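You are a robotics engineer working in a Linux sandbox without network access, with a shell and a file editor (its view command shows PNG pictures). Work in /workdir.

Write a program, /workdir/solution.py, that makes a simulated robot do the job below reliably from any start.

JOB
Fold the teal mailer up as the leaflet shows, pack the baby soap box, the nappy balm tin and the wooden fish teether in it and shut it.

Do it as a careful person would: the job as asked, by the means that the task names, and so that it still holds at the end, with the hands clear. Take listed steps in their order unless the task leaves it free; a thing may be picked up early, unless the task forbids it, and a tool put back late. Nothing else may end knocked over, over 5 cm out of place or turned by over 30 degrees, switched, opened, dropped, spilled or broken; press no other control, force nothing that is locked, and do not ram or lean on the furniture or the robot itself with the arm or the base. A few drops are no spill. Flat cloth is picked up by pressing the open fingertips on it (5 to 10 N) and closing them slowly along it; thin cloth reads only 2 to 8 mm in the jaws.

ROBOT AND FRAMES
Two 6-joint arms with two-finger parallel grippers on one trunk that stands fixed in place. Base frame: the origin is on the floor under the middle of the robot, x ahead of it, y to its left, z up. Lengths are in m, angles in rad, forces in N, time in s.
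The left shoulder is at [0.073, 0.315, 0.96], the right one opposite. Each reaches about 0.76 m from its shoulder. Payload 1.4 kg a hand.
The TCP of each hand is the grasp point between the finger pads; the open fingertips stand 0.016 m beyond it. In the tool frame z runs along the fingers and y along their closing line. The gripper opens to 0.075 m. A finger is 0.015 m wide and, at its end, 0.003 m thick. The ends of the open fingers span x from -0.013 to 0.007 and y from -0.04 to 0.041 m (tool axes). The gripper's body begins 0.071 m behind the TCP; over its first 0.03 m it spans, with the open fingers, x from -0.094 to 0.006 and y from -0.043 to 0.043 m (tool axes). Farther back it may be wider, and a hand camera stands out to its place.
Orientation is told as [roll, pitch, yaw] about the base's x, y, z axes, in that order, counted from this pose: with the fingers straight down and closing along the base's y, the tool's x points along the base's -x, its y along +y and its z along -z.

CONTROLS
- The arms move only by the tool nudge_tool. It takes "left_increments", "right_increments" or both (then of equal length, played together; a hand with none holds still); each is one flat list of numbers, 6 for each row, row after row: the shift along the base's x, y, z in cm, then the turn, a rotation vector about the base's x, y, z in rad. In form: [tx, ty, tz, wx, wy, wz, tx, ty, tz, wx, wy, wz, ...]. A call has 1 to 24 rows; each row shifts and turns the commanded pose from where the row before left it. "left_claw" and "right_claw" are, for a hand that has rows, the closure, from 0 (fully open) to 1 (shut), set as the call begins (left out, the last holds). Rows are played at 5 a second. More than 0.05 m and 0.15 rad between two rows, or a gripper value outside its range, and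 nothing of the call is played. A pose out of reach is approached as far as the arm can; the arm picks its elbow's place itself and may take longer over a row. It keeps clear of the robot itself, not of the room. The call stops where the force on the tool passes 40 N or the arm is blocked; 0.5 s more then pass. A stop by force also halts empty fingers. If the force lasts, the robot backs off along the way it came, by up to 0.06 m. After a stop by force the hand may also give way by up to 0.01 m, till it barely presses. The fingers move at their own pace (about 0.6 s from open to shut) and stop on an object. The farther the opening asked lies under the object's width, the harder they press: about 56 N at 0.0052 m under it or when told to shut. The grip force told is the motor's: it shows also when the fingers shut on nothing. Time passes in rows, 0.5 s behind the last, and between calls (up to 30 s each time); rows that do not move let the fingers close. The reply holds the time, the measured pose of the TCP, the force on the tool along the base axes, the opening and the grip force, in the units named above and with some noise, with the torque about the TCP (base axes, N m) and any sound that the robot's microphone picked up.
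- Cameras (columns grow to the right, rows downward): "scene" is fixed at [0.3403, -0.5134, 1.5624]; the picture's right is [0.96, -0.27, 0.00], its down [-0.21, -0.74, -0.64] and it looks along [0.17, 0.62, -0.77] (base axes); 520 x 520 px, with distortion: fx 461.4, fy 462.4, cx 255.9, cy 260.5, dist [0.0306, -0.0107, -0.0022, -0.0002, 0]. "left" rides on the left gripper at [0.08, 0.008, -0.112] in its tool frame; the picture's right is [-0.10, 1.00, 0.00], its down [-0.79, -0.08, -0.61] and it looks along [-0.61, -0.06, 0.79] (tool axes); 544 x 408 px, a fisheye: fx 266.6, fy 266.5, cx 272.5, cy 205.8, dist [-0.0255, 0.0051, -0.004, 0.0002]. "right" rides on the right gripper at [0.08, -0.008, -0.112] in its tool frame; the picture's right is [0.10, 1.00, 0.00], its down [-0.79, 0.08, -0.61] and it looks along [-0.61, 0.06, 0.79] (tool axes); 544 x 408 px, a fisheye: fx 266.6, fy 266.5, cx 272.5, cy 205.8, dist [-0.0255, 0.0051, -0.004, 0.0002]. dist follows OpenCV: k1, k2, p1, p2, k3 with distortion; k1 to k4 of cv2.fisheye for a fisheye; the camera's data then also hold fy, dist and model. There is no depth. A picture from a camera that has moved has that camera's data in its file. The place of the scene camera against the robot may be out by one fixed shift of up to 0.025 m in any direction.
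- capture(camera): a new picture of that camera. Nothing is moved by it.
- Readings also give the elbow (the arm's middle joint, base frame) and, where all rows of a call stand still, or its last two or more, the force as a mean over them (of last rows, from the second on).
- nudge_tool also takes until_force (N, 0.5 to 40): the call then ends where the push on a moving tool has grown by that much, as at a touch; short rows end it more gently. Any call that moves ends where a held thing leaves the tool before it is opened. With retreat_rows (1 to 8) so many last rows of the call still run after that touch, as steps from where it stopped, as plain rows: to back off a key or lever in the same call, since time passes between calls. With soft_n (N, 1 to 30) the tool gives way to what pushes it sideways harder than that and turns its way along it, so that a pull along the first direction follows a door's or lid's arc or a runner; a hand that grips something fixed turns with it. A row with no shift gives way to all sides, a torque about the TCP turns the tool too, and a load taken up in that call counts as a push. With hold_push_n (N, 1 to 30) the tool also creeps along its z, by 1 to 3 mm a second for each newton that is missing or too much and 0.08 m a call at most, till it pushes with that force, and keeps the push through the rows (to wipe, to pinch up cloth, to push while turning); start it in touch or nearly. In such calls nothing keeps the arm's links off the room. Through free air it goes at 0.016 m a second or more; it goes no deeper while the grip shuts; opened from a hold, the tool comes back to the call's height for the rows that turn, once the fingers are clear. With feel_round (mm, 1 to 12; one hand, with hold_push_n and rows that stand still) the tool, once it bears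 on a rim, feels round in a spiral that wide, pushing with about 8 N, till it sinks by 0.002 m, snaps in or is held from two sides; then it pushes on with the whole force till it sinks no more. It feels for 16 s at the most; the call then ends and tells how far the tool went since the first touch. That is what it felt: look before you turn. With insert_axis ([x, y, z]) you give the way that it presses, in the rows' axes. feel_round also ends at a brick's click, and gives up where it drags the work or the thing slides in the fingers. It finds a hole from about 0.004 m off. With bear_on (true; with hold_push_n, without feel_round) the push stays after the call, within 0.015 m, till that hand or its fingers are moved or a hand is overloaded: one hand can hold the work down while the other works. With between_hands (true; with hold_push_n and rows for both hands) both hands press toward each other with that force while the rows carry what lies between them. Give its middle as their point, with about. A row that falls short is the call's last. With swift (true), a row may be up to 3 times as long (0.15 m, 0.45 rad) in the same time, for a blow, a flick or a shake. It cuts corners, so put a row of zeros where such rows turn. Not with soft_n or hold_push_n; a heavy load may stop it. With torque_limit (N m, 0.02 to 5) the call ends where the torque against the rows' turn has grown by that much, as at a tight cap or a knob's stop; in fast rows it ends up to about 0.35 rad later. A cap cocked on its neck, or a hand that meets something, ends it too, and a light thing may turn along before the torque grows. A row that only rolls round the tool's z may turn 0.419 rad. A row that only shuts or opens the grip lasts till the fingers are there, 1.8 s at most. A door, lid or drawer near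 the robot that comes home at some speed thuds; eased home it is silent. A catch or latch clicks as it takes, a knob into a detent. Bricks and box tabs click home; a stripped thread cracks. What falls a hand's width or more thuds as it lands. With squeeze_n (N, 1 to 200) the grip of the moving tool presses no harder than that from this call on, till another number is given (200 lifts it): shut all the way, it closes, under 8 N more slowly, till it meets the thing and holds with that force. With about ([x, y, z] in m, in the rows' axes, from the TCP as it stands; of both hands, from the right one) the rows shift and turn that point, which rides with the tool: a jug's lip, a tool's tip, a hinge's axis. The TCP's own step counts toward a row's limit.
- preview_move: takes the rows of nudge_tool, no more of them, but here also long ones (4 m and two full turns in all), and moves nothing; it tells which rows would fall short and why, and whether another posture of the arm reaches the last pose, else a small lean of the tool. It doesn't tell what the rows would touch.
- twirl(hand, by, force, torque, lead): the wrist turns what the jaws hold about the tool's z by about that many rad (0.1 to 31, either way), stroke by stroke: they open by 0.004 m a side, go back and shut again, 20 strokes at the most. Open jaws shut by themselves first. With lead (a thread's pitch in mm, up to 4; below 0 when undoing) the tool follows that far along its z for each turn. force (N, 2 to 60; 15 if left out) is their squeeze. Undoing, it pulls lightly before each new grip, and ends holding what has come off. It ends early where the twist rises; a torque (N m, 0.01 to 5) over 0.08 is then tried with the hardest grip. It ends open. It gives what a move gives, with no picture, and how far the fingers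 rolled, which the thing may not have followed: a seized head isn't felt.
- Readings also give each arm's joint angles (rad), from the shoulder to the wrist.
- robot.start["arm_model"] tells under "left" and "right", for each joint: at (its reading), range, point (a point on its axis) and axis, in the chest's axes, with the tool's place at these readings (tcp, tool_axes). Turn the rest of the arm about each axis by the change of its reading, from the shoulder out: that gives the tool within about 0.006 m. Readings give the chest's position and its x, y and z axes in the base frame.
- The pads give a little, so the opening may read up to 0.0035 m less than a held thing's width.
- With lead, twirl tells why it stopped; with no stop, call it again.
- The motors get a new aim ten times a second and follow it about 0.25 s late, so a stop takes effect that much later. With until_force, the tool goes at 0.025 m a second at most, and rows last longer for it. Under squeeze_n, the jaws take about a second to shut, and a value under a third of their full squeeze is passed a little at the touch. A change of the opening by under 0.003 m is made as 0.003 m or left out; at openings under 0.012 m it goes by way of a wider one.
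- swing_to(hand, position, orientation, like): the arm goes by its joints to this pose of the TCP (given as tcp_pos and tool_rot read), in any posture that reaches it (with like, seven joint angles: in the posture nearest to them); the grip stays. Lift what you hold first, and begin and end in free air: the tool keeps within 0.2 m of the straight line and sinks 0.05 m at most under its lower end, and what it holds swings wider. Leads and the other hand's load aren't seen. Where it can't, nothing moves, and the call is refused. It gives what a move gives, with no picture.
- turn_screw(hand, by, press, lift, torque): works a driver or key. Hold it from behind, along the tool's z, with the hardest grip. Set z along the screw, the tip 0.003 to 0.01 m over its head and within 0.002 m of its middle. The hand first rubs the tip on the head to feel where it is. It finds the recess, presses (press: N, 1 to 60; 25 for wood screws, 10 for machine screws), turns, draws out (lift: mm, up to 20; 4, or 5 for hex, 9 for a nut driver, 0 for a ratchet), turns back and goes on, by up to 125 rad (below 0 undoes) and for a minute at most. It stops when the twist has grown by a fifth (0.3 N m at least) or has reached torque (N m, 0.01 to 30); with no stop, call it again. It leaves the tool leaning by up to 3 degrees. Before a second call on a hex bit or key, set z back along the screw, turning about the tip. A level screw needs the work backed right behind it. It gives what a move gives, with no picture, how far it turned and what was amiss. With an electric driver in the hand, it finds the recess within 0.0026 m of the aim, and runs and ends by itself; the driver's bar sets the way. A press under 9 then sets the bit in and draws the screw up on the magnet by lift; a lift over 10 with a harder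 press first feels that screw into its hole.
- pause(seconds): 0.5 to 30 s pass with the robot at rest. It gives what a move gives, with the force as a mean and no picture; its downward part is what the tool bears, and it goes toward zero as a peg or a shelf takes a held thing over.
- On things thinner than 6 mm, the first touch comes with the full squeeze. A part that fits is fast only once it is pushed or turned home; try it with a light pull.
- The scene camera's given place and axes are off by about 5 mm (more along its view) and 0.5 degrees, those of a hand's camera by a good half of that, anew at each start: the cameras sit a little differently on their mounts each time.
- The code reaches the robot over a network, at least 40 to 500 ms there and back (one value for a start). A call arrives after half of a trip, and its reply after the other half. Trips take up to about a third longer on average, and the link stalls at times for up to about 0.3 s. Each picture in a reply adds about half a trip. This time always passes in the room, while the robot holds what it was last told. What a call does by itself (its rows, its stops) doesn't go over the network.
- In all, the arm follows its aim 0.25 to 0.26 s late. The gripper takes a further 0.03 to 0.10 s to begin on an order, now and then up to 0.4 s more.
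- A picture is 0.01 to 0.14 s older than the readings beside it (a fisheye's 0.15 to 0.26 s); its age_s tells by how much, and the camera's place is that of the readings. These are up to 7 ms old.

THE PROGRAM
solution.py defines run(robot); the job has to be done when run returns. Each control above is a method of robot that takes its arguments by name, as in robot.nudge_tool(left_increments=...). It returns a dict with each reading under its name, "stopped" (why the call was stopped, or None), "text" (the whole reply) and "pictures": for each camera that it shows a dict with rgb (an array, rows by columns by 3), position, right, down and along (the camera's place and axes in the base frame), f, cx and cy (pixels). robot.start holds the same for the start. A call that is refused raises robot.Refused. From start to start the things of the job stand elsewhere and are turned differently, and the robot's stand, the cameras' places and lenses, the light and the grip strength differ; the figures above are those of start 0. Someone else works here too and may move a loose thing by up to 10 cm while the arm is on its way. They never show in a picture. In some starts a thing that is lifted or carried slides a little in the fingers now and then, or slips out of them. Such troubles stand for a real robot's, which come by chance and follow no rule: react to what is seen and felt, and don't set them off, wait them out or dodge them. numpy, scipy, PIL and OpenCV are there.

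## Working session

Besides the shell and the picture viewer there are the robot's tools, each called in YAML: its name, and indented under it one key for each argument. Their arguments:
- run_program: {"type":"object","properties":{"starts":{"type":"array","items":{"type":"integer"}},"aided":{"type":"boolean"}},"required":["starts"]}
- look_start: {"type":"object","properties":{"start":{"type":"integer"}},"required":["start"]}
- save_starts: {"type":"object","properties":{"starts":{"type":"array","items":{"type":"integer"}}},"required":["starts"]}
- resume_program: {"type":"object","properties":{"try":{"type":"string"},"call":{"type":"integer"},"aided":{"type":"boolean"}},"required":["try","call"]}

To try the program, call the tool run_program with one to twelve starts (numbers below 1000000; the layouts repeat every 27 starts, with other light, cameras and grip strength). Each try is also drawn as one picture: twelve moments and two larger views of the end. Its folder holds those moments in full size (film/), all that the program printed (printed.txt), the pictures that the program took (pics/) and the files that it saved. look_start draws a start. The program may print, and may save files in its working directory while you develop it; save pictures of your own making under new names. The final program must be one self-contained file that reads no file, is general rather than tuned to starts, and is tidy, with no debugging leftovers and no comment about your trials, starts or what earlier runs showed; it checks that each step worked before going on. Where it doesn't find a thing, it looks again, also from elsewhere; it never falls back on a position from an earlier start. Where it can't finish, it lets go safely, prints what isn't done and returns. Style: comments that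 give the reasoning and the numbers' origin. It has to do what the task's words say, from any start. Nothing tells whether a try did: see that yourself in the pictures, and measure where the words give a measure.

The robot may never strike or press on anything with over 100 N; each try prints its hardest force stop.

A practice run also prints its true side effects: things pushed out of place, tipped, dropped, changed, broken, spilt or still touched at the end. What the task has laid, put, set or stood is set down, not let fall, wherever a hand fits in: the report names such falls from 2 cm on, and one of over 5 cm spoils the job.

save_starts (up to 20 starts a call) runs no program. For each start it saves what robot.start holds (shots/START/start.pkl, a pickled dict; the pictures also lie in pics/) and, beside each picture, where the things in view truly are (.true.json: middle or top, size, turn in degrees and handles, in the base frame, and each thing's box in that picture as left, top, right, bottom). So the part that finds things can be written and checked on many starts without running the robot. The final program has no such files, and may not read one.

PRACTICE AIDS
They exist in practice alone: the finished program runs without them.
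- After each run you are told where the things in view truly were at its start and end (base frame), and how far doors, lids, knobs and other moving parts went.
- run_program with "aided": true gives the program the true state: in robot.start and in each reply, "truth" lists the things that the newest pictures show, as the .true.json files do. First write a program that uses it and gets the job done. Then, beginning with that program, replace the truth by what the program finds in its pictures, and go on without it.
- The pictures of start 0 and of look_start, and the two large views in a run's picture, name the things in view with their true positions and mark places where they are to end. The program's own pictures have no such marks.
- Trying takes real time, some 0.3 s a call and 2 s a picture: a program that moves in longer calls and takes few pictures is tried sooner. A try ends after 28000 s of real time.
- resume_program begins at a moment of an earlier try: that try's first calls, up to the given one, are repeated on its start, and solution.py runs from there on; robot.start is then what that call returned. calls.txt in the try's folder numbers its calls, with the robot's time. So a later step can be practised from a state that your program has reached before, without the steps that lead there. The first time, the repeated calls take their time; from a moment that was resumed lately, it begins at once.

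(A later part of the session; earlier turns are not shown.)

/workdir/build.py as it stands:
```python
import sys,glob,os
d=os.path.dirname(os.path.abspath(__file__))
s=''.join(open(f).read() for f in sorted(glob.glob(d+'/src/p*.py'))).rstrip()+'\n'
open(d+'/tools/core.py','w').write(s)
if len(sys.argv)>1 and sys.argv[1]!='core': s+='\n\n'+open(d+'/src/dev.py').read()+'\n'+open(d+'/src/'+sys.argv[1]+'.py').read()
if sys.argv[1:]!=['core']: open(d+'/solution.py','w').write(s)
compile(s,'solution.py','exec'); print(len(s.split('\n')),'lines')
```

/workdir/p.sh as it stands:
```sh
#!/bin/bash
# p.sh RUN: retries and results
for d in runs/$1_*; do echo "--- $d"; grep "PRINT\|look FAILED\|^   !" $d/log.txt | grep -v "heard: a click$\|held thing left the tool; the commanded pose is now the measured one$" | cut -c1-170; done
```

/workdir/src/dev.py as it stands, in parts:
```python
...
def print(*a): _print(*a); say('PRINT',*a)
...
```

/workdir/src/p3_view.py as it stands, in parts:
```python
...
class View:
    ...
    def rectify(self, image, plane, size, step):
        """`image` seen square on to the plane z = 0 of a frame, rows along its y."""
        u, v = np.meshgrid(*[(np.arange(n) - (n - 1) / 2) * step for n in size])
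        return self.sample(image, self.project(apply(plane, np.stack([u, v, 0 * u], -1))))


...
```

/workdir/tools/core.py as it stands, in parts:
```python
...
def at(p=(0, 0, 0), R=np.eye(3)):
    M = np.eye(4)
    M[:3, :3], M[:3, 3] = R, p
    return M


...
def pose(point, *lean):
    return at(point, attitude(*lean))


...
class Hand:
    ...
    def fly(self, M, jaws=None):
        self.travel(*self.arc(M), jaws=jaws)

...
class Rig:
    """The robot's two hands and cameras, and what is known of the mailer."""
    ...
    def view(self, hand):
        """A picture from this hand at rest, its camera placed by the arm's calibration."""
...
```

run_program:
  starts: [82,96,75,76,77,78,79,80,81,83]
  aided: true

```text
start 82: the program ran to its end; ended at 1065 s after 639 calls; force stops 0; side effects: none; picture: runs/139_start82/film.png
truly, at the start (base frame, m): teal mailer middle [0.41, -0.003, 0.741], turned -109.0 degrees; baby soap box middle [0.739, 0.185, 0.749], turned -154.0 degrees; teal mailer inside top [0.414, -0.004, 0.743], turned -109.0 degrees; nappy balm tin middle [0.506, 0.282, 0.749], turned 142.0 degrees; wooden fish teether middle [0.5, -0.291, 0.749], turned -83.0 degrees; teal mailer right front ear middle [0.292, -0.092, 0.741], turned to -0.0 degrees (shut 90.0, open 0.0); teal mailer right outer wall middle [0.366, -0.128, 0.741], turned to -0.0 degrees (shut 90.0, open 0.0); teal mailer right wall top middle [0.356, -0.158, 0.741], turned to 0.0 degrees (shut 90.0, open 0.0); teal mailer right inner wall middle [0.345, -0.188, 0.741], turned to 0.0 degrees (shut 90.0, open 0.0); teal mailer front wall middle [0.332, 0.025, 0.741], turned to -0.0 degrees (shut 90.0, open 0.0); teal mailer left front ear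 middle [0.374, 0.141, 0.741], turned to -0.0 degrees (shut 90.0, open 0.0); teal mailer right back ear middle [0.446, -0.146, 0.741], turned to 0.0 degrees (shut 90.0, open 0.0); teal mailer left outer wall middle [0.454, 0.122, 0.741], turned to -0.0 degrees (shut 90.0, open 0.0); teal mailer left wall top middle [0.464, 0.153, 0.741], turned to 0.0 degrees (shut 90.0, open 0.0); teal mailer back wall middle [0.488, -0.03, 0.741], turned to -0.0 degrees (shut 90.0, open 0.0); teal mailer left inner wall middle [0.475, 0.183, 0.741], turned to 0.0 degrees (shut 90.0, open 0.0)
truly, at the end (base frame, m): teal mailer middle [0.4, -0.014, 0.741], turned -89.0 degrees; baby soap box middle [0.403, 0.046, 0.752], turned 177.0 degrees; teal mailer inside top [0.404, -0.014, 0.743], turned -89.0 degrees; nappy balm tin middle [0.402, -0.072, 0.752], turned 146.0 degrees; wooden fish teether middle [0.402, -0.013, 0.752], turned 2.0 degrees; teal mailer right wall top middle [0.402, -0.114, 0.799], turned to 92.7 degrees (shut 90.0, open 0.0); teal mailer right outer wall middle [0.402, -0.117, 0.771], turned to 89.5 degrees (shut 90.0, open 0.0); teal mailer left wall top middle [0.398, 0.087, 0.799], turned to 93.0 degrees (shut 90.0, open 0.0); teal mailer right lid wing middle [0.402, -0.106, 0.776], turned to 89.6 degrees (shut 90.0, open 0.0); teal mailer right inner wall middle [0.402, -0.11, 0.771], turned to 86.6 degrees (shut 90.0, open 0.0); teal mailer left outer wall middle [0.398, 0.09, 0.771], turned to 89.5 degrees (shut 90.0, open 0.0); teal mailer left inner wall middle [0.398, 0.083, 0.771], turned to 86.3 degrees (shut 90.0, open 0.0); teal mailer left lid wing middle [0.399, 0.079, 0.776], turned to 88.9 degrees (shut 90.0, open 0.0); teal mailer lid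 middle [0.4, -0.014, 0.797], turned to 91.1 degrees (shut 90.0, open 0.0); teal mailer front wall middle [0.345, -0.015, 0.77], turned to 89.1 degrees (shut 90.0, open 0.0); teal mailer tuck flap middle [0.348, -0.015, 0.769], turned to 88.5 degrees (shut 90.0, open 0.0)
truly, parts that move: teal mailer right front ear turns from 90 (shut) to 0 (open) degrees: -0 at the start, -0 to 172 on the way, 89.5 at the end; teal mailer right outer wall turns from 90 (shut) to 0 (open) degrees: -0 at the start, -0 to 90.4 on the way, 89.5 at the end; teal mailer right wall top turns from 90 (shut) to 0 (open) degrees: 0 at the start, 0 to 100.2 on the way, 92.7 at the end; teal mailer right inner wall turns from 90 (shut) to 0 (open) degrees: 0 at the start, 0 to 111 on the way, 86.6 at the end; teal mailer front wall turns from 90 (shut) to 0 (open) degrees: -0 at the start, -0 to 116.7 on the way, 89.1 at the end; teal mailer left front ear turns from 90 (shut) to 0 (open) degrees: -0 at the start, -0 to 166.9 on the way, 89.5 at the end; teal mailer right back ear turns from 90 (shut) to 0 (open) degrees: 0 at the start, -78.9 to 163.4 on the way, 89.5 at the end; teal mailer left outer wall turns from 90 (shut) to 0 (open) degrees: -0 at the start, -0 to 90.4 on the way, 89.5 at the end
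ok 639

start 96: the program ran to its end; ended at 967 s after 651 calls; force stops 0; side effects: none; picture: runs/139_start96/film.png
truly, at the start (base frame, m): teal mailer middle [0.398, 0.097, 0.741], turned -104.0 degrees; baby soap box middle [0.689, 0.457, 0.749], turned 110.0 degrees; teal mailer inside top [0.402, 0.096, 0.743], turned -104.0 degrees; nappy balm tin middle [0.53, 0.39, 0.749], turned -118.0 degrees; wooden fish teether middle [0.469, -0.148, 0.749], turned 128.0 degrees; teal mailer right front ear middle [0.29, -0.005, 0.741], turned to -0.0 degrees (shut 90.0, open 0.0); teal mailer right outer wall middle [0.367, -0.032, 0.741], turned to 0.0 degrees (shut 90.0, open 0.0); teal mailer right wall top middle [0.359, -0.064, 0.741], turned to 0.0 degrees (shut 90.0, open 0.0); teal mailer right inner wall middle [0.352, -0.095, 0.741], turned to 0.0 degrees (shut 90.0, open 0.0); teal mailer front wall middle [0.318, 0.116, 0.741], turned to -0.0 degrees (shut 90.0, open 0.0); teal mailer left front ear middle [0.348, 0.236, 0.741], turned to -0.0 degrees (shut 90.0, open 0.0); teal mailer right back ear middle [0.448, -0.043, 0.741], turned to 0.0 degrees (shut 90.0, open 0.0); teal mailer left outer wall middle [0.429, 0.225, 0.741], turned to -0.0 degrees (shut 90.0, open 0.0); teal mailer left wall top middle [0.437, 0.257, 0.741], turned to 0.0 degrees (shut 90.0, open 0.0); teal mailer left inner wall middle [0.444, 0.288, 0.741], turned to 0.0 degrees (shut 90.0, open 0.0); teal mailer back wall middle [0.479, 0.077, 0.741], turned to -0.0 degrees (shut 90.0, open 0.0)
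truly, at the end (base frame, m): teal mailer middle [0.403, -0.008, 0.741], turned -89.0 degrees; baby soap box middle [0.406, 0.05, 0.752], turned 178.0 degrees; teal mailer inside top [0.407, -0.008, 0.743], turned -89.0 degrees; nappy balm tin middle [0.407, -0.064, 0.752], turned -118.0 degrees; wooden fish teether middle [0.408, -0.005, 0.752], turned -178.0 degrees; teal mailer right wall top middle [0.406, -0.108, 0.799], turned to 93.6 degrees (shut 90.0, open 0.0); teal mailer right outer wall middle [0.406, -0.111, 0.771], turned to 89.5 degrees (shut 90.0, open 0.0); teal mailer right lid wing middle [0.406, -0.1, 0.776], turned to 88.9 degrees (shut 90.0, open 0.0); teal mailer right inner wall middle [0.406, -0.104, 0.771], turned to 85.7 degrees (shut 90.0, open 0.0); teal mailer left wall top middle [0.401, 0.092, 0.799], turned to 92.2 degrees (shut 90.0, open 0.0); teal mailer left outer wall middle [0.401, 0.096, 0.771], turned to 89.5 degrees (shut 90.0, open 0.0); teal mailer left inner wall middle [0.401, 0.089, 0.771], turned to 87.1 degrees (shut 90.0, open 0.0); teal mailer left lid wing middle [0.401, 0.085, 0.776], turned to 88.9 degrees (shut 90.0, open 0.0); teal mailer lid middle [0.403, -0.008, 0.797], turned to 91.2 degrees (shut 90.0, open 0.0); teal mailer front wall middle [0.349, -0.009, 0.77], turned to 89.1 degrees (shut 90.0, open 0.0); teal mailer tuck flap middle [0.352, -0.009, 0.769], turned to 88.4 degrees (shut 90.0, open 0.0)
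truly, parts that move: teal mailer right front ear turns from 90 (shut) to 0 (open) degrees: -0 at the start, -0 to 172 on the way, 89.5 at the end; teal mailer right outer wall turns from 90 (shut) to 0 (open) degrees: 0 at the start, 0 to 90.4 on the way, 89.5 at the end; teal mailer right wall top turns from 90 (shut) to 0 (open) degrees: 0 at the start, 0 to 100.2 on the way, 93.6 at the end; teal mailer right inner wall turns from 90 (shut) to 0 (open) degrees: 0 at the start, 0 to 110.7 on the way, 85.7 at the end; teal mailer front wall turns from 90 (shut) to 0 (open) degrees: -0 at the start, -0 to 116.7 on the way, 89.1 at the end; teal mailer left front ear turns from 90 (shut) to 0 (open) degrees: -0 at the start, -0 to 162.9 on the way, 89.5 at the end; teal mailer right back ear turns from 90 (shut) to 0 (open) degrees: 0 at the start, -78.9 to 168.2 on the way, 89.5 at the end; teal mailer left outer wall turns from 90 (shut) to 0 (open) degrees: -0 at the start, -0.1 to 90.5 on the way, 89.5 at the end
ok 651

start 75: the program ran to its end; ended at 1183 s after 662 calls; force stops 0; side effects: none; picture: runs/139_start75/film.png
truly, at the start (base frame, m): teal mailer middle [0.467, 0.036, 0.741], turned -93.0 degrees; baby soap box middle [0.678, 0.281, 0.749], turned 83.0 degrees; teal mailer inside top [0.471, 0.035, 0.743], turned -93.0 degrees; nappy balm tin middle [0.575, 0.341, 0.749], turned -167.0 degrees; wooden fish teether middle [0.507, -0.328, 0.749], turned -121.0 degrees; teal mailer right front ear middle [0.38, -0.084, 0.741], turned to -0.0 degrees (shut 90.0, open 0.0); teal mailer front wall middle [0.385, 0.04, 0.741], turned to -0.0 degrees (shut 90.0, open 0.0); teal mailer right outer wall middle [0.461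, -0.097, 0.741], turned to -0.0 degrees (shut 90.0, open 0.0); teal mailer right wall top middle [0.459, -0.129, 0.741], turned to 0.0 degrees (shut 90.0, open 0.0); teal mailer right inner wall middle [0.458, -0.161, 0.741], turned to 0.0 degrees (shut 90.0, open 0.0); teal mailer left front ear middle [0.392, 0.163, 0.741], turned to -0.0 degrees (shut 90.0, open 0.0); teal mailer right back ear middle [0.543, -0.092, 0.741], turned to 0.0 degrees (shut 90.0, open 0.0); teal mailer back wall middle [0.55, 0.032, 0.741], turned to -0.0 degrees (shut 90.0, open 0.0); teal mailer left outer wall middle [0.474, 0.168, 0.741], turned to -0.0 degrees (shut 90.0, open 0.0); teal mailer left wall top middle [0.475, 0.2, 0.741], turned to 0.0 degrees (shut 90.0, open 0.0); teal mailer left inner wall middle [0.477, 0.232, 0.741], turned to 0.0 degrees (shut 90.0, open 0.0)
truly, at the end (base frame, m): teal mailer middle [0.407, -0.012, 0.741], turned -88.0 degrees; baby soap box middle [0.411, 0.045, 0.752], turned -2.0 degrees; teal mailer inside top [0.411, -0.012, 0.743], turned -88.0 degrees; nappy balm tin middle [0.414, -0.07, 0.752], turned -161.0 degrees; wooden fish teether middle [0.41, -0.011, 0.752], turned -177.0 degrees; teal mailer right wall top middle [0.411, -0.112, 0.799], turned to 93.2 degrees (shut 90.0, open 0.0); teal mailer right outer wall middle [0.411, -0.116, 0.771], turned to 89.5 degrees (shut 90.0, open 0.0); teal mailer left wall top middle [0.404, 0.088, 0.799], turned to 93.1 degrees (shut 90.0, open 0.0); teal mailer right lid wing middle [0.411, -0.104, 0.776], turned to 89.0 degrees (shut 90.0, open 0.0); teal mailer right inner wall middle [0.411, -0.108, 0.771], turned to 86.1 degrees (shut 90.0, open 0.0); teal mailer left outer wall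 middle [0.404, 0.091, 0.771], turned to 89.5 degrees (shut 90.0, open 0.0); teal mailer left inner wall middle [0.404, 0.084, 0.771], turned to 86.2 degrees (shut 90.0, open 0.0); teal mailer lid middle [0.408, -0.012, 0.797], turned to 91.1 degrees (shut 90.0, open 0.0); teal mailer front wall middle [0.353, -0.014, 0.77], turned to 89.1 degrees (shut 90.0, open 0.0); teal mailer tuck flap middle [0.356, -0.014, 0.769], turned to 88.5 degrees (shut 90.0, open 0.0); teal mailer back wall middle [0.461, -0.01, 0.771], turned to 91.3 degrees (shut 90.0, open 0.0)
truly, parts that move: teal mailer right front ear turns from 90 (shut) to 0 (open) degrees: -0 at the start, -0 to 172 on the way, 89.5 at the end; teal mailer front wall turns from 90 (shut) to 0 (open) degrees: -0 at the start, -0 to 117.1 on the way, 89.1 at the end; teal mailer right outer wall turns from 90 (shut) to 0 (open) degrees: -0 at the start, -0 to 90.4 on the way, 89.5 at the end; teal mailer right wall top turns from 90 (shut) to 0 (open) degrees: 0 at the start, 0 to 100 on the way, 93.2 at the end; teal mailer right inner wall turns from 90 (shut) to 0 (open) degrees: 0 at the start, 0 to 110 on the way, 86.1 at the end; teal mailer left front ear turns from 90 (shut) to 0 (open) degrees: -0 at the start, -0 to 161.6 on the way, 89.5 at the end; teal mailer right back ear turns from 90 (shut) to 0 (open) degrees: 0 at the start, -78.9 to 168.6 on the way, 89.5 at the end; teal mailer back wall turns from 90 (shut) to 0 (open) degrees: -0 at the start, -0 to 161.6 on the way, 91.3 at the end
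ok 662

start 76: the program ran to its end; ended at 1077 s after 667 calls; force stops 0; side effects: none; picture: runs/139_start76/film.png
truly, at the start (base frame, m): teal mailer middle [0.54, 0.063, 0.741], turned 55.0 degrees; baby soap box middle [0.569, 0.444, 0.749], turned -104.0 degrees; teal mailer inside top [0.536, 0.065, 0.743], turned 55.0 degrees; nappy balm tin middle [0.513, 0.359, 0.749], turned -179.0 degrees; wooden fish teether middle [0.523, -0.408, 0.749], turned -141.0 degrees; teal mailer left inner wall middle [0.427, -0.098, 0.741], turned to 0.0 degrees (shut 90.0, open 0.0); teal mailer left back ear middle [0.402, 0.008, 0.741], turned to 0.0 degrees (shut 90.0, open 0.0); teal mailer left wall top middle [0.445, -0.072, 0.741], turned to 0.0 degrees (shut 90.0, open 0.0); teal mailer tuck flap middle [0.341, 0.201, 0.741], turned to -0.0 degrees (shut 90.0, open 0.0); teal mailer left outer wall middle [0.464, -0.046, 0.741], turned to -0.0 degrees (shut 90.0, open 0.0); teal mailer left lid wing middle [0.34, 0.064, 0.741], turned to 0.0 degrees (shut 90.0, open 0.0); teal mailer lid middle [0.405, 0.157, 0.741], turned to -0.0 degrees (shut 90.0, open 0.0); teal mailer left front ear middle [0.536, -0.085, 0.741], turned to -0.0 degrees (shut 90.0, open 0.0); teal mailer back wall middle [0.471, 0.11, 0.741], turned to -0.0 degrees (shut 90.0, open 0.0); teal mailer right lid wing middle [0.469, 0.25, 0.741], turned to 0.0 degrees (shut 90.0, open 0.0); teal mailer right back ear middle [0.543, 0.211, 0.741], turned to 0.0 degrees (shut 90.0, open 0.0)
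truly, at the end (base frame, m): teal mailer middle [0.397, -0.004, 0.741], turned -88.0 degrees; baby soap box middle [0.397, 0.052, 0.752], turned 179.0 degrees; teal mailer inside top [0.401, -0.004, 0.743], turned -88.0 degrees; nappy balm tin middle [0.402, -0.064, 0.752], turned -179.0 degrees; wooden fish teether middle [0.402, -0.003, 0.752], turned -177.0 degrees; teal mailer right wall top middle [0.401, -0.104, 0.799], turned to 92.3 degrees (shut 90.0, open 0.0); teal mailer left wall top middle [0.393, 0.096, 0.799], turned to 92.6 degrees (shut 90.0, open 0.0); teal mailer right outer wall middle [0.401, -0.107, 0.771], turned to 89.5 degrees (shut 90.0, open 0.0); teal mailer right lid wing middle [0.401, -0.096, 0.776], turned to 88.9 degrees (shut 90.0, open 0.0); teal mailer right inner wall middle [0.401, -0.1, 0.771], turned to 87.0 degrees (shut 90.0, open 0.0); teal mailer left outer wall middle [0.393, 0.099, 0.771], turned to 89.5 degrees (shut 90.0, open 0.0); teal mailer left inner wall middle [0.393, 0.092, 0.771], turned to 86.7 degrees (shut 90.0, open 0.0); teal mailer left lid wing middle [0.394, 0.088, 0.776], turned to 89.0 degrees (shut 90.0, open 0.0); teal mailer lid middle [0.397, -0.004, 0.797], turned to 91.1 degrees (shut 90.0, open 0.0); teal mailer front wall middle [0.343, -0.006, 0.77], turned to 89.1 degrees (shut 90.0, open 0.0); teal mailer tuck flap middle [0.346, -0.006, 0.769], turned to 88.5 degrees (shut 90.0, open 0.0)
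truly, parts that move: teal mailer left inner wall turns from 90 (shut) to 0 (open) degrees: 0 at the start, 0 to 110 on the way, 86.7 at the end; teal mailer left back ear turns from 90 (shut) to 0 (open) degrees: 0 at the start, -40.7 to 162.6 on the way, 89.5 at the end; teal mailer left wall top turns from 90 (shut) to 0 (open) degrees: 0 at the start, 0 to 99.1 on the way, 92.6 at the end; teal mailer tuck flap turns from 90 (shut) to 0 (open) degrees: -0 at the start, -0 to 134.3 on the way, 88.5 at the end; teal mailer left outer wall turns from 90 (shut) to 0 (open) degrees: -0 at the start, -0 to 90.4 on the way, 89.5 at the end; teal mailer left lid wing turns from 90 (shut) to 0 (open) degrees: 0 at the start, 0 to 172 on the way, 89 at the end; teal mailer lid turns from 90 (shut) to 0 (open) degrees: -0 at the start, -55.3 to 91.2 on the way, 91.1 at the end; teal mailer left front ear turns from 90 (shut) to 0 (open) degrees: -0 at the start, -0 to 164.7 on the way, 89.5 at the end
ok 667

start 77: the program ran to its end; ended at 966 s after 649 calls; force stops 0; side effects: none; picture: runs/139_start77/film.png
truly, at the start (base frame, m): teal mailer middle [0.353, -0.012, 0.741], turned -104.0 degrees; baby soap box middle [0.509, 0.278, 0.749], turned -64.0 degrees; teal mailer inside top [0.356, -0.013, 0.743], turned -104.0 degrees; nappy balm tin middle [0.368, 0.341, 0.749], turned 171.0 degrees; wooden fish teether middle [0.45, -0.349, 0.749], turned 112.0 degrees; teal mailer left inner wall middle [0.401, 0.178, 0.741], turned to 0.0 degrees (shut 90.0, open 0.0); teal mailer left front ear middle [0.304, 0.128, 0.741], turned to -0.0 degrees (shut 90.0, open 0.0); teal mailer left wall top middle [0.393, 0.148, 0.741], turned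 to 0.0 degrees (shut 90.0, open 0.0); teal mailer left outer wall middle [0.385, 0.116, 0.741], turned to -0.0 degrees (shut 90.0, open 0.0); teal mailer right front ear middle [0.243, -0.112, 0.741], turned to -0.0 degrees (shut 90.0, open 0.0); teal mailer right outer wall middle [0.32, -0.141, 0.741], turned to -0.0 degrees (shut 90.0, open 0.0); teal mailer right wall top middle [0.312, -0.172, 0.741], turned to 0.0 degrees (shut 90.0, open 0.0); teal mailer front wall middle [0.272, 0.008, 0.741], turned to -0.0 degrees (shut 90.0, open 0.0); teal mailer right inner wall middle [0.304, -0.203, 0.741], turned to 0.0 degrees (shut 90.0, open 0.0); teal mailer left back ear middle [0.462, 0.088, 0.741], turned to 0.0 degrees (shut 90.0, open 0.0); teal mailer right back ear middle [0.401, -0.152, 0.741], turned to 0.0 degrees (shut 90.0, open 0.0)
truly, at the end (base frame, m): teal mailer middle [0.411, -0.013, 0.741], turned -89.0 degrees; baby soap box middle [0.413, 0.044, 0.752], turned -4.0 degrees; teal mailer inside top [0.415, -0.013, 0.743], turned -89.0 degrees; nappy balm tin middle [0.416, -0.073, 0.752], turned 175.0 degrees; wooden fish teether middle [0.414, -0.011, 0.752], turned -178.0 degrees; teal mailer right wall top middle [0.413, -0.113, 0.799], turned to 92.6 degrees (shut 90.0, open 0.0); teal mailer right outer wall middle [0.413, -0.117, 0.771], turned to 89.5 degrees (shut 90.0, open 0.0); teal mailer left wall top middle [0.409, 0.087, 0.799], turned to 92.5 degrees (shut 90.0, open 0.0); teal mailer right lid wing middle [0.413, -0.106, 0.776], turned to 88.9 degrees (shut 90.0, open 0.0); teal mailer right inner wall middle [0.413, -0.11, 0.771], turned to 86.7 degrees (shut 90.0, open 0.0); teal mailer left outer wall middle [0.409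, 0.09, 0.771], turned to 89.5 degrees (shut 90.0, open 0.0); teal mailer left inner wall middle [0.409, 0.083, 0.771], turned to 86.8 degrees (shut 90.0, open 0.0); teal mailer left lid wing middle [0.41, 0.079, 0.776], turned to 89.1 degrees (shut 90.0, open 0.0); teal mailer lid middle [0.411, -0.013, 0.797], turned to 91.2 degrees (shut 90.0, open 0.0); teal mailer front wall middle [0.356, -0.014, 0.77], turned to 89.1 degrees (shut 90.0, open 0.0); teal mailer tuck flap middle [0.359, -0.014, 0.769], turned to 88.4 degrees (shut 90.0, open 0.0)
truly, parts that move: teal mailer left inner wall turns from 90 (shut) to 0 (open) degrees: 0 at the start, 0 to 110.5 on the way, 86.8 at the end; teal mailer left front ear turns from 90 (shut) to 0 (open) degrees: -0 at the start, -0 to 160.8 on the way, 89.5 at the end; teal mailer left wall top turns from 90 (shut) to 0 (open) degrees: 0 at the start, 0 to 98.8 on the way, 92.5 at the end; teal mailer left outer wall turns from 90 (shut) to 0 (open) degrees: -0 at the start, -0 to 90.4 on the way, 89.5 at the end; teal mailer right front ear turns from 90 (shut) to 0 (open) degrees: -0 at the start, -0 to 170.2 on the way, 89.5 at the end; teal mailer right outer wall turns from 90 (shut) to 0 (open) degrees: -0 at the start, -0 to 90.4 on the way, 89.5 at the end; teal mailer right wall top turns from 90 (shut) to 0 (open) degrees: 0 at the start, 0 to 100.2 on the way, 92.6 at the end; teal mailer front wall turns from 90 (shut) to 0 (open) degrees: -0 at the start, -0 to 116.8 on the way, 89.1 at the end
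ok 649

start 78: the program ran to its end; ended at 1222 s after 692 calls; force stops 0; side effects: none; picture: runs/139_start78/film.png
truly, at the start (base frame, m): teal mailer middle [0.383, 0.232, 0.741], turned -87.0 degrees; baby soap box middle [0.449, 0.535, 0.749], turned 95.0 degrees; teal mailer inside top [0.387, 0.233, 0.743], turned -87.0 degrees; nappy balm tin middle [0.561, 0.445, 0.749], turned 124.0 degrees; wooden fish teether middle [0.454, -0.118, 0.749], turned -102.0 degrees; teal mailer left outer wall middle [0.377, 0.365, 0.741], turned to -0.0 degrees (shut 90.0, open 0.0); teal mailer left wall top middle [0.375, 0.397, 0.741], turned to 0.0 degrees (shut 90.0, open 0.0); teal mailer left inner wall middle [0.374, 0.429, 0.741], turned to 0.0 degrees (shut 90.0, open 0.0); teal mailer left front ear middle [0.296, 0.352, 0.741], turned to -0.0 degrees (shut 90.0, open 0.0); teal mailer right front ear middle [0.308, 0.105, 0.741], turned to -0.0 degrees (shut 90.0, open 0.0); teal mailer left back ear middle [0.459, 0.36, 0.741], turned to 0.0 degrees (shut 90.0, open 0.0); teal mailer right inner wall middle [0.393, 0.036, 0.741], turned to 0.0 degrees (shut 90.0, open 0.0); teal mailer right wall top middle [0.392, 0.068, 0.741], turned to 0.0 degrees (shut 90.0, open 0.0); teal mailer right outer wall middle [0.39, 0.1, 0.741], turned to 0.0 degrees (shut 90.0, open 0.0); teal mailer front wall middle [0.301, 0.228, 0.741], turned to -0.0 degrees (shut 90.0, open 0.0); teal mailer back wall middle [0.467, 0.236, 0.741], turned to -0.0 degrees (shut 90.0, open 0.0)
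truly, at the end (base frame, m): teal mailer middle [0.412, -0.005, 0.741], turned -89.0 degrees; baby soap box middle [0.413, 0.052, 0.752], turned -1.0 degrees; teal mailer inside top [0.416, -0.005, 0.743], turned -89.0 degrees; nappy balm tin middle [0.42, -0.063, 0.752], turned 129.0 degrees; wooden fish teether middle [0.415, -0.006, 0.752], turned -178.0 degrees; teal mailer right wall top middle [0.415, -0.106, 0.799], turned to 92.7 degrees (shut 90.0, open 0.0); teal mailer left wall top middle [0.41, 0.095, 0.799], turned to 92.7 degrees (shut 90.0, open 0.0); teal mailer right outer wall middle [0.415, -0.109, 0.771], turned to 89.5 degrees (shut 90.0, open 0.0); teal mailer right lid wing middle [0.415, -0.098, 0.776], turned to 89.0 degrees (shut 90.0, open 0.0); teal mailer right inner wall middle [0.415, -0.102, 0.771], turned to 86.6 degrees (shut 90.0, open 0.0); teal mailer left outer wall middle [0.41, 0.098, 0.771], turned to 89.5 degrees (shut 90.0, open 0.0); teal mailer left inner wall middle [0.41, 0.091, 0.771], turned to 86.6 degrees (shut 90.0, open 0.0); teal mailer left lid wing middle [0.411, 0.087, 0.776], turned to 89.5 degrees (shut 90.0, open 0.0); teal mailer lid middle [0.413, -0.005, 0.797], turned to 90.9 degrees (shut 90.0, open 0.0); teal mailer front wall middle [0.358, -0.007, 0.77], turned to 89.1 degrees (shut 90.0, open 0.0); teal mailer tuck flap middle [0.361, -0.007, 0.77], turned to 88.7 degrees (shut 90.0, open 0.0)
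truly, parts that move: teal mailer left outer wall turns from 90 (shut) to 0 (open) degrees: -0 at the start, -0 to 90.5 on the way, 89.5 at the end; teal mailer left wall top turns from 90 (shut) to 0 (open) degrees: 0 at the start, 0 to 100 on the way, 92.7 at the end; teal mailer left inner wall turns from 90 (shut) to 0 (open) degrees: 0 at the start, 0 to 110.9 on the way, 86.6 at the end; teal mailer left front ear turns from 90 (shut) to 0 (open) degrees: -0 at the start, -0 to 160.8 on the way, 89.5 at the end; teal mailer right front ear turns from 90 (shut) to 0 (open) degrees: -0 at the start, -0 to 172 on the way, 89.5 at the end; teal mailer left back ear turns from 90 (shut) to 0 (open) degrees: 0 at the start, -41 to 163.6 on the way, 89.5 at the end; teal mailer right inner wall turns from 90 (shut) to 0 (open) degrees: 0 at the start, 0 to 99.7 on the way, 86.6 at the end; teal mailer right wall top turns from 90 (shut) to 0 (open) degrees: 0 at the start, 0 to 100.1 on the way, 92.7 at the end
park: a move was stopped (stopped in row 2 (right hand): the held thing left the tool; the commanded pose is now the measured one); trying again
lift_wing: the lid wing has not come up; trying again
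ok 692

start 79: the program ran to its end; ended at 1106 s after 603 calls; force stops 0; side effects: none; picture: runs/139_start79/film.png
truly, at the start (base frame, m): teal mailer middle [0.37, 0.097, 0.741], turned -116.0 degrees; baby soap box middle [0.564, 0.336, 0.749], turned 116.0 degrees; teal mailer inside top [0.374, 0.095, 0.743], turned -116.0 degrees; nappy balm tin middle [0.528, 0.475, 0.749], turned -140.0 degrees; wooden fish teether middle [0.436, -0.263, 0.749], turned 143.0 degrees; teal mailer right wall top middle [0.297, -0.051, 0.741], turned to 0.0 degrees (shut 90.0, open 0.0); teal mailer right inner wall middle [0.283, -0.079, 0.741], turned to 0.0 degrees (shut 90.0, open 0.0); teal mailer right outer wall middle [0.312, -0.022, 0.741], turned to 0.0 degrees (shut 90.0, open 0.0); teal mailer right front ear middle [0.242, 0.022, 0.741], turned to -0.0 degrees (shut 90.0, open 0.0); teal mailer right back ear middle [0.389, -0.05, 0.741], turned to 0.0 degrees (shut 90.0, open 0.0); teal mailer left front ear middle [0.351, 0.244, 0.741], turned to -0.0 degrees (shut 90.0, open 0.0); teal mailer front wall middle [0.296, 0.134, 0.741], turned to -0.0 degrees (shut 90.0, open 0.0); teal mailer right lid wing middle [0.468, -0.077, 0.741], turned to 0.0 degrees (shut 90.0, open 0.0); teal mailer back wall middle [0.445, 0.061, 0.741], turned to -0.0 degrees (shut 90.0, open 0.0); teal mailer left wall top middle [0.443, 0.245, 0.741], turned to 0.0 degrees (shut 90.0, open 0.0); teal mailer left outer wall middle [0.428, 0.216, 0.741], turned to -0.0 degrees (shut 90.0, open 0.0)
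truly, at the end (base frame, m): teal mailer middle [0.406, -0.006, 0.741], turned -88.0 degrees; baby soap box middle [0.407, 0.053, 0.752], turned 177.0 degrees; teal mailer inside top [0.41, -0.005, 0.743], turned -88.0 degrees; nappy balm tin middle [0.407, -0.061, 0.752], turned -141.0 degrees; wooden fish teether middle [0.413, -0.004, 0.752], turned -176.0 degrees; teal mailer right wall top middle [0.41, -0.106, 0.799], turned to 91.6 degrees (shut 90.0, open 0.0); teal mailer right outer wall middle [0.41, -0.109, 0.771], turned to 89.5 degrees (shut 90.0, open 0.0); teal mailer left wall top middle [0.403, 0.095, 0.799], turned to 92.6 degrees (shut 90.0, open 0.0); teal mailer right inner wall middle [0.41, -0.102, 0.771], turned to 87.7 degrees (shut 90.0, open 0.0); teal mailer right lid wing middle [0.41, -0.097, 0.776], turned to 91.3 degrees (shut 90.0, open 0.0); teal mailer left outer wall middle [0.403, 0.098, 0.771], turned to 89.5 degrees (shut 90.0, open 0.0); teal mailer left inner wall middle [0.403, 0.091, 0.771], turned to 86.7 degrees (shut 90.0, open 0.0); teal mailer left lid wing middle [0.404, 0.086, 0.776], turned to 89.9 degrees (shut 90.0, open 0.0); teal mailer lid middle [0.407, -0.006, 0.797], turned to 91.1 degrees (shut 90.0, open 0.0); teal mailer front wall middle [0.352, -0.007, 0.77], turned to 89.1 degrees (shut 90.0, open 0.0); teal mailer tuck flap middle [0.355, -0.007, 0.77], turned to 88.5 degrees (shut 90.0, open 0.0)
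truly, parts that move: teal mailer right wall top turns from 90 (shut) to 0 (open) degrees: 0 at the start, 0 to 100.4 on the way, 91.6 at the end; teal mailer right inner wall turns from 90 (shut) to 0 (open) degrees: 0 at the start, 0 to 109.9 on the way, 87.7 at the end; teal mailer right outer wall turns from 90 (shut) to 0 (open) degrees: 0 at the start, 0 to 90.5 on the way, 89.5 at the end; teal mailer right front ear turns from 90 (shut) to 0 (open) degrees: -0 at the start, -0 to 172 on the way, 89.5 at the end; teal mailer right back ear turns from 90 (shut) to 0 (open) degrees: 0 at the start, -78.9 to 170 on the way, 89.5 at the end; teal mailer left front ear turns from 90 (shut) to 0 (open) degrees: -0 at the start, -0 to 161 on the way, 89.5 at the end; teal mailer front wall turns from 90 (shut) to 0 (open) degrees: -0 at the start, -0 to 116.7 on the way, 89.1 at the end; teal mailer right lid wing turns from 90 (shut) to 0 (open) degrees: 0 at the start, -14.2 to 169.5 on the way, 91.3 at the end
ok 603

start 80: the program ran to its end; ended at 1207 s after 668 calls; force stops 0; side effects: none; picture: runs/139_start80/film.png
truly, at the start (base frame, m): teal mailer middle [0.521, -0.086, 0.741], turned 139.0 degrees; baby soap box middle [0.484, 0.229, 0.749], turned -114.0 degrees; teal mailer inside top [0.519, -0.089, 0.743], turned 139.0 degrees; nappy balm tin middle [0.578, 0.209, 0.749], turned -11.0 degrees; wooden fish teether middle [0.479, -0.567, 0.749], turned -28.0 degrees; teal mailer tuck flap middle [0.362, -0.269, 0.741], turned to -0.0 degrees (shut 90.0, open 0.0); teal mailer right lid wing middle [0.327, -0.136, 0.741], turned to 0.0 degrees (shut 90.0, open 0.0); teal mailer lid middle [0.413, -0.21, 0.741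], turned to -0.0 degrees (shut 90.0, open 0.0); teal mailer back wall middle [0.466, -0.149, 0.741], turned to -0.0 degrees (shut 90.0, open 0.0); teal mailer right back ear middle [0.374, -0.066, 0.741], turned to 0.0 degrees (shut 90.0, open 0.0); teal mailer left lid wing middle [0.498, -0.285, 0.741], turned to 0.0 degrees (shut 90.0, open 0.0); teal mailer left back ear middle [0.561, -0.229, 0.741], turned to 0.0 degrees (shut 90.0, open 0.0); teal mailer right outer wall middle [0.421, 0.001, 0.741], turned to -0.0 degrees (shut 90.0, open 0.0); teal mailer right wall top middle [0.397, 0.022, 0.741], turned to 0.0 degrees (shut 90.0, open 0.0); teal mailer right inner wall middle [0.373, 0.043, 0.741], turned to 0.0 degrees (shut 90.0, open 0.0); teal mailer left outer wall middle [0.621, -0.173, 0.741], turned to -0.0 degrees (shut 90.0, open 0.0)
truly, at the end (base frame, m): teal mailer middle [0.407, -0.009, 0.741], turned -90.0 degrees; baby soap box middle [0.418, 0.052, 0.752], turned 174.0 degrees; teal mailer inside top [0.411, -0.009, 0.743], turned -90.0 degrees; nappy balm tin middle [0.414, -0.069, 0.752], turned -6.0 degrees; wooden fish teether middle [0.415, -0.007, 0.752], turned 3.0 degrees; teal mailer right wall top middle [0.407, -0.109, 0.799], turned to 93.2 degrees (shut 90.0, open 0.0); teal mailer right outer wall middle [0.407, -0.112, 0.771], turned to 89.5 degrees (shut 90.0, open 0.0); teal mailer left wall top middle [0.406, 0.092, 0.799], turned to 93.1 degrees (shut 90.0, open 0.0); teal mailer right inner wall middle [0.407, -0.105, 0.771], turned to 86.1 degrees (shut 90.0, open 0.0); teal mailer right lid wing middle [0.408, -0.101, 0.776], turned to 89.8 degrees (shut 90.0, open 0.0); teal mailer left outer wall middle [0.406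, 0.095, 0.771], turned to 89.5 degrees (shut 90.0, open 0.0); teal mailer left inner wall middle [0.406, 0.088, 0.771], turned to 86.2 degrees (shut 90.0, open 0.0); teal mailer left lid wing middle [0.407, 0.083, 0.776], turned to 89.7 degrees (shut 90.0, open 0.0); teal mailer lid middle [0.407, -0.009, 0.797], turned to 91.1 degrees (shut 90.0, open 0.0); teal mailer front wall middle [0.352, -0.009, 0.77], turned to 89.1 degrees (shut 90.0, open 0.0); teal mailer tuck flap middle [0.355, -0.009, 0.769], turned to 88.5 degrees (shut 90.0, open 0.0)
truly, parts that move: teal mailer tuck flap turns from 90 (shut) to 0 (open) degrees: -0 at the start, -0 to 140.2 on the way, 88.5 at the end; teal mailer right lid wing turns from 90 (shut) to 0 (open) degrees: 0 at the start, -14.9 to 172 on the way, 89.8 at the end; teal mailer lid turns from 90 (shut) to 0 (open) degrees: -0 at the start, -55.9 to 91.2 on the way, 91.1 at the end; teal mailer back wall turns from 90 (shut) to 0 (open) degrees: -0 at the start, -0 to 161.6 on the way, 91.3 at the end; teal mailer right back ear turns from 90 (shut) to 0 (open) degrees: 0 at the start, -78.9 to 168.4 on the way, 89.5 at the end; teal mailer left lid wing turns from 90 (shut) to 0 (open) degrees: 0 at the start, 0 to 172 on the way, 89.7 at the end; teal mailer left back ear turns from 90 (shut) to 0 (open) degrees: 0 at the start, -40.8 to 167 on the way, 89.5 at the end; teal mailer right outer wall turns from 90 (shut) to 0 (open) degrees: -0 at the start, -0 to 90.4 on the way, 89.5 at the end
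ok 668

start 81: the program ran to its end; ended at 991 s after 626 calls; force stops 0; side effects: none; picture: runs/139_start81/film.png
truly, at the start (base frame, m): teal mailer middle [0.458, 0.062, 0.741], turned -74.0 degrees; baby soap box middle [0.396, 0.492, 0.749], turned 87.0 degrees; teal mailer inside top [0.462, 0.063, 0.743], turned -74.0 degrees; nappy balm tin middle [0.54, 0.346, 0.749], turned -96.0 degrees; wooden fish teether middle [0.424, -0.245, 0.749], turned 64.0 degrees; teal mailer front wall middle [0.379, 0.038, 0.741], turned to 0.0 degrees (shut 90.0, open 0.0); teal mailer right front ear middle [0.415, -0.08, 0.741], turned to -0.0 degrees (shut 90.0, open 0.0); teal mailer left inner wall middle [0.403, 0.25, 0.741], turned to 0.0 degrees (shut 90.0, open 0.0); teal mailer left front ear middle [0.345, 0.157, 0.741], turned to -0.0 degrees (shut 90.0, open 0.0); teal mailer left wall top middle [0.412, 0.22, 0.741], turned to 0.0 degrees (shut 90.0, open 0.0); teal mailer left outer wall middle [0.421, 0.189, 0.741], turned to -0.0 degrees (shut 90.0, open 0.0); teal mailer right outer wall middle [0.496, -0.065, 0.741], turned to -0.0 degrees (shut 90.0, open 0.0); teal mailer left back ear middle [0.502, 0.203, 0.741], turned to 0.0 degrees (shut 90.0, open 0.0); teal mailer right wall top middle [0.505, -0.096, 0.741], turned to 0.0 degrees (shut 90.0, open 0.0); teal mailer right inner wall middle [0.514, -0.127, 0.741], turned to 0.0 degrees (shut 90.0, open 0.0); teal mailer back wall middle [0.538, 0.085, 0.741], turned to -0.0 degrees (shut 90.0, open 0.0)
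truly, at the end (base frame, m): teal mailer middle [0.396, -0.006, 0.741], turned -88.0 degrees; baby soap box middle [0.397, 0.051, 0.752], turned -2.0 degrees; teal mailer inside top [0.4, -0.006, 0.743], turned -88.0 degrees; nappy balm tin middle [0.403, -0.064, 0.752], turned -94.0 degrees; wooden fish teether middle [0.397, -0.007, 0.752], turned 1.0 degrees; teal mailer right wall top middle [0.399, -0.107, 0.799], turned to 92.6 degrees (shut 90.0, open 0.0); teal mailer left wall top middle [0.393, 0.094, 0.799], turned to 93.3 degrees (shut 90.0, open 0.0); teal mailer right outer wall middle [0.4, -0.11, 0.771], turned to 89.5 degrees (shut 90.0, open 0.0); teal mailer right inner wall middle [0.399, -0.103, 0.771], turned to 86.7 degrees (shut 90.0, open 0.0); teal mailer right lid wing middle [0.4, -0.099, 0.776], turned to 89.4 degrees (shut 90.0, open 0.0); teal mailer left outer wall middle [0.393, 0.097, 0.771], turned to 89.5 degrees (shut 90.0, open 0.0); teal mailer left lid wing middle [0.394, 0.086, 0.776], turned to 88.9 degrees (shut 90.0, open 0.0); teal mailer left inner wall middle [0.393, 0.09, 0.771], turned to 85.9 degrees (shut 90.0, open 0.0); teal mailer lid middle [0.397, -0.006, 0.797], turned to 91.1 degrees (shut 90.0, open 0.0); teal mailer front wall middle [0.342, -0.008, 0.77], turned to 89.1 degrees (shut 90.0, open 0.0); teal mailer tuck flap middle [0.345, -0.008, 0.769], turned to 88.5 degrees (shut 90.0, open 0.0)
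truly, parts that move: teal mailer front wall turns from 90 (shut) to 0 (open) degrees: 0 at the start, 0 to 116.8 on the way, 89.1 at the end; teal mailer right front ear turns from 90 (shut) to 0 (open) degrees: -0 at the start, -0 to 172 on the way, 89.5 at the end; teal mailer left inner wall turns from 90 (shut) to 0 (open) degrees: 0 at the start, 0 to 110.4 on the way, 85.9 at the end; teal mailer left front ear turns from 90 (shut) to 0 (open) degrees: -0 at the start, -0 to 162.3 on the way, 89.5 at the end; teal mailer left wall top turns from 90 (shut) to 0 (open) degrees: 0 at the start, 0 to 99.7 on the way, 93.3 at the end; teal mailer left outer wall turns from 90 (shut) to 0 (open) degrees: -0 at the start, -0 to 90.5 on the way, 89.5 at the end; teal mailer right outer wall turns from 90 (shut) to 0 (open) degrees: -0 at the start, -0 to 90.4 on the way, 89.5 at the end; teal mailer left back ear turns from 90 (shut) to 0 (open) degrees: 0 at the start, -78.9 to 163.2 on the way, 89.5 at the end
ok 626

start 83: the program ran to its end; ended at 924 s after 610 calls; force stops 0; side effects: none; picture: runs/139_start83/film.png
truly, at the start (base frame, m): teal mailer middle [0.475, -0.01, 0.741], turned -78.0 degrees; baby soap box middle [0.482, 0.403, 0.749], turned 49.0 degrees; teal mailer inside top [0.479, -0.009, 0.743], turned -78.0 degrees; nappy balm tin middle [0.683, 0.265, 0.749], turned 96.0 degrees; wooden fish teether middle [0.64, -0.411, 0.749], turned 165.0 degrees; teal mailer left inner wall middle [0.433, 0.182, 0.741], turned to 0.0 degrees (shut 90.0, open 0.0); teal mailer left wall top middle [0.44, 0.151, 0.741], turned to 0.0 degrees (shut 90.0, open 0.0); teal mailer left front ear middle [0.369, 0.093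, 0.741], turned to -0.0 degrees (shut 90.0, open 0.0); teal mailer left outer wall middle [0.447, 0.119, 0.741], turned to -0.0 degrees (shut 90.0, open 0.0); teal mailer front wall middle [0.395, -0.028, 0.741], turned to -0.0 degrees (shut 90.0, open 0.0); teal mailer right front ear middle [0.422, -0.148, 0.741], turned to -0.0 degrees (shut 90.0, open 0.0); teal mailer left back ear middle [0.529, 0.128, 0.741], turned to 0.0 degrees (shut 90.0, open 0.0); teal mailer right outer wall middle [0.504, -0.139, 0.741], turned to -0.0 degrees (shut 90.0, open 0.0); teal mailer right wall top middle [0.511, -0.171, 0.741], turned to 0.0 degrees (shut 90.0, open 0.0); teal mailer left lid wing middle [0.612, 0.136, 0.741], turned to 0.0 degrees (shut 90.0, open 0.0); teal mailer right inner wall middle [0.518, -0.202, 0.741], turned to 0.0 degrees (shut 90.0, open 0.0)
truly, at the end (base frame, m): teal mailer middle [0.407, -0.007, 0.741], turned -89.0 degrees; baby soap box middle [0.409, 0.05, 0.752], turned -3.0 degrees; teal mailer inside top [0.411, -0.007, 0.743], turned -89.0 degrees; nappy balm tin middle [0.411, -0.066, 0.752], turned 97.0 degrees; wooden fish teether middle [0.408, -0.006, 0.752], turned 180.0 degrees; teal mailer right wall top middle [0.409, -0.107, 0.799], turned to 93.1 degrees (shut 90.0, open 0.0); teal mailer left wall top middle [0.405, 0.093, 0.799], turned to 92.5 degrees (shut 90.0, open 0.0); teal mailer right outer wall middle [0.409, -0.111, 0.771], turned to 89.5 degrees (shut 90.0, open 0.0); teal mailer right inner wall middle [0.409, -0.104, 0.771], turned to 86.2 degrees (shut 90.0, open 0.0); teal mailer right lid wing middle [0.409, -0.099, 0.776], turned to 90.0 degrees (shut 90.0, open 0.0); teal mailer left outer wall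 middle [0.405, 0.096, 0.771], turned to 89.5 degrees (shut 90.0, open 0.0); teal mailer left lid wing middle [0.406, 0.085, 0.776], turned to 88.9 degrees (shut 90.0, open 0.0); teal mailer left inner wall middle [0.405, 0.089, 0.771], turned to 86.8 degrees (shut 90.0, open 0.0); teal mailer lid middle [0.407, -0.007, 0.797], turned to 91.0 degrees (shut 90.0, open 0.0); teal mailer front wall middle [0.352, -0.008, 0.77], turned to 89.1 degrees (shut 90.0, open 0.0); teal mailer tuck flap middle [0.355, -0.008, 0.77], turned to 88.6 degrees (shut 90.0, open 0.0)
truly, parts that move: teal mailer left inner wall turns from 90 (shut) to 0 (open) degrees: 0 at the start, 0 to 110.9 on the way, 86.8 at the end; teal mailer left wall top turns from 90 (shut) to 0 (open) degrees: 0 at the start, 0 to 97.7 on the way, 92.5 at the end; teal mailer left front ear turns from 90 (shut) to 0 (open) degrees: -0 at the start, -0 to 163.1 on the way, 89.5 at the end; teal mailer left outer wall turns from 90 (shut) to 0 (open) degrees: -0 at the start, -0 to 90.4 on the way, 89.5 at the end; teal mailer front wall turns from 90 (shut) to 0 (open) degrees: -0 at the start, -0 to 116.7 on the way, 89.1 at the end; teal mailer right front ear turns from 90 (shut) to 0 (open) degrees: -0 at the start, -0 to 172 on the way, 89.5 at the end; teal mailer left back ear turns from 90 (shut) to 0 (open) degrees: 0 at the start, -39.5 to 163 on the way, 89.5 at the end; teal mailer right outer wall turns from 90 (shut) to 0 (open) degrees: -0 at the start, -0 to 90.4 on the way, 89.5 at the end
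ok 610
```

```bash
cd /workdir; ls v | head -50; ./p.sh 139 | grep -v "PRINT ok\|heard: click" | head -30
```

```text
a.png
blank.npy
c1.pkl
c3.pkl
c4.pkl
c7.pkl
cal9.pkl
close_ok.py
s0.png
scenes0.png
scenes1.png
scenes2.png
solution_133.py
st2
states
t.py
t2.py
w2.txt
--- runs/139_start75
--- runs/139_start76
--- runs/139_start77
--- runs/139_start78
PRINT park: a move was stopped (stopped in row 2 (right hand): the held thing left the tool; the commanded pose is now the measured one); trying again
PRINT lift_wing: the lid wing has not come up; trying again
--- runs/139_start79
--- runs/139_start80
--- runs/139_start81
--- runs/139_start82
--- runs/139_start83
--- runs/139_start96
```

```bash
cd /workdir; python3 - <<'E'
import cv2,numpy as np,glob
# hand pictures that show the leaflet large
f='runs/135_start68/film/00_0s.png'
im=cv2.imread(f); print(im.shape)
fs=sorted(glob.glob('shots/*/pics/000_scene.png')); 
ims=[cv2.resize(cv2.imread(f),(260,260)) for f in fs[:15]]
cv2.imwrite('v/a.png',np.vstack([np.hstack(ims[i:i+5]) for i in range(0,15,5)])); print(fs[:15])
E
ls runs | head -12; ls pics | head
```

```text
(400, 640, 3)
['shots/0/pics/000_scene.png', 'shots/1/pics/000_scene.png', 'shots/10/pics/000_scene.png', 'shots/11/pics/000_scene.png', 'shots/12/pics/000_scene.png', 'shots/13/pics/000_scene.png', 'shots/14/pics/000_scene.png', 'shots/15/pics/000_scene.png', 'shots/16/pics/000_scene.png', 'shots/17/pics/000_scene.png', 'shots/18/pics/000_scene.png', 'shots/19/pics/000_scene.png', 'shots/2/pics/000_scene.png', 'shots/20/pics/000_scene.png', 'shots/21/pics/000_scene.png']
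003_start0
004_start9
005_start9
006_start9
007_start9
008_start9
009_start9
010_start9
011_start9
012_start9
013_start9
014_start9
```

View /workdir/v/a.png

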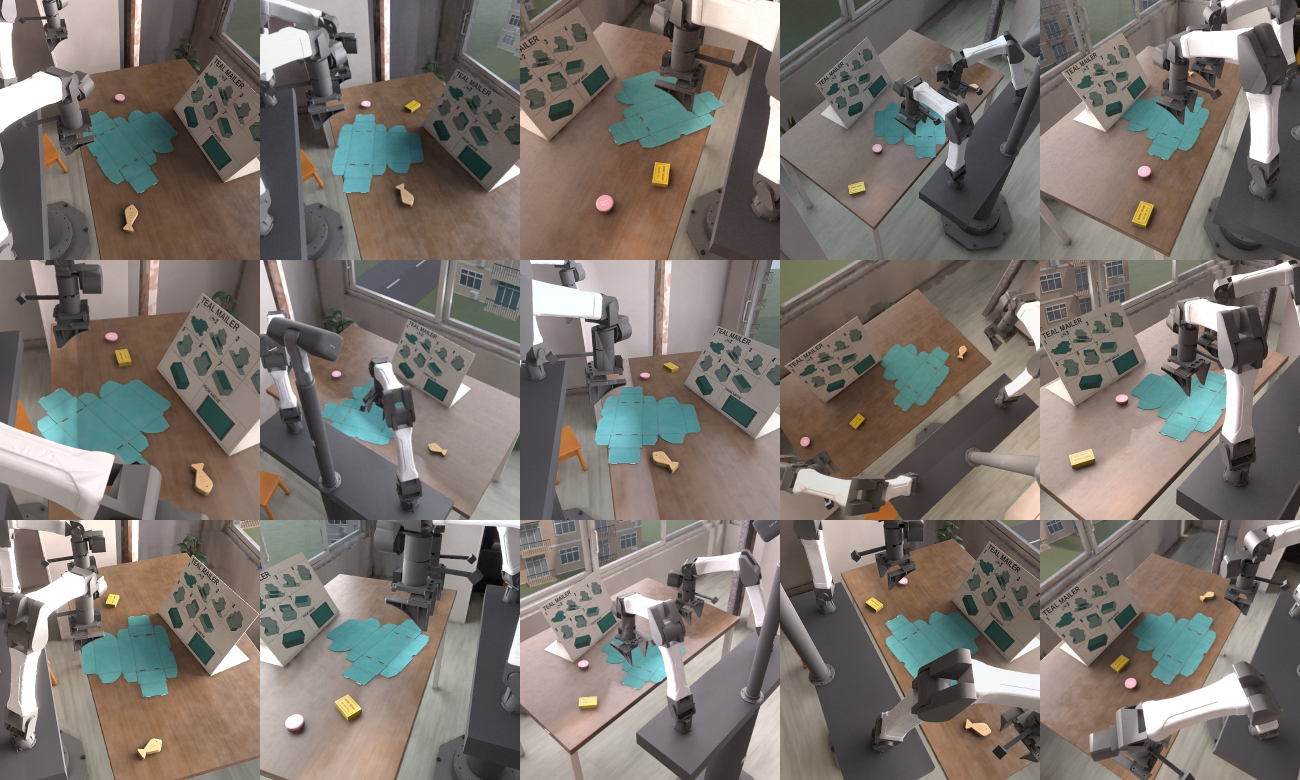

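```bash
cd /workdir; cat > src/x_t.py <<'E'
def run(robot):
    rig=Rig(robot); h=rig.right
    for i,M in enumerate((pose((40,130,130),-90,75),pose((0,190,130),-90,85),pose((-60,190,130),-90,85))):
        try:
            h.fly(M,jaws=75); v=rig.view(h)
            # undistorted view towards the leaflet
            im=v.rectify(v.rgb,at((800,60,880),np.array([[0,0,1],[-1,0,0],[0,-1,0.]])),(900,700),0.6)
            cv2.imwrite('leaf%d.png'%i,im[...,::-1])
        except Failed as e: print(e)
E
python3 build.py x_t; grep -n "def rectify" -A12 src/p3_view.py
```

```text
2190 lines
56:    def rectify(self, image, plane, size, step):
57-        """`image` seen square on to the plane z = 0 of a frame, rows along its y."""
58-        u, v = np.meshgrid(*[(np.arange(n) - (n - 1) / 2) * step for n in size])
59-        return self.sample(image, self.project(apply(plane, np.stack([u, v, 0 * u], -1))))
60-
61-
62-class Fit:
63-    """The folded mailer laid over one picture by its edges, where teal ends.
64-
65-    The unknowns are the mailer's place on the table, a small error of the camera's pose, and the
66-    creases named in `spreads`; each is tied to its first guess by its spread.
67-    """
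68-
```

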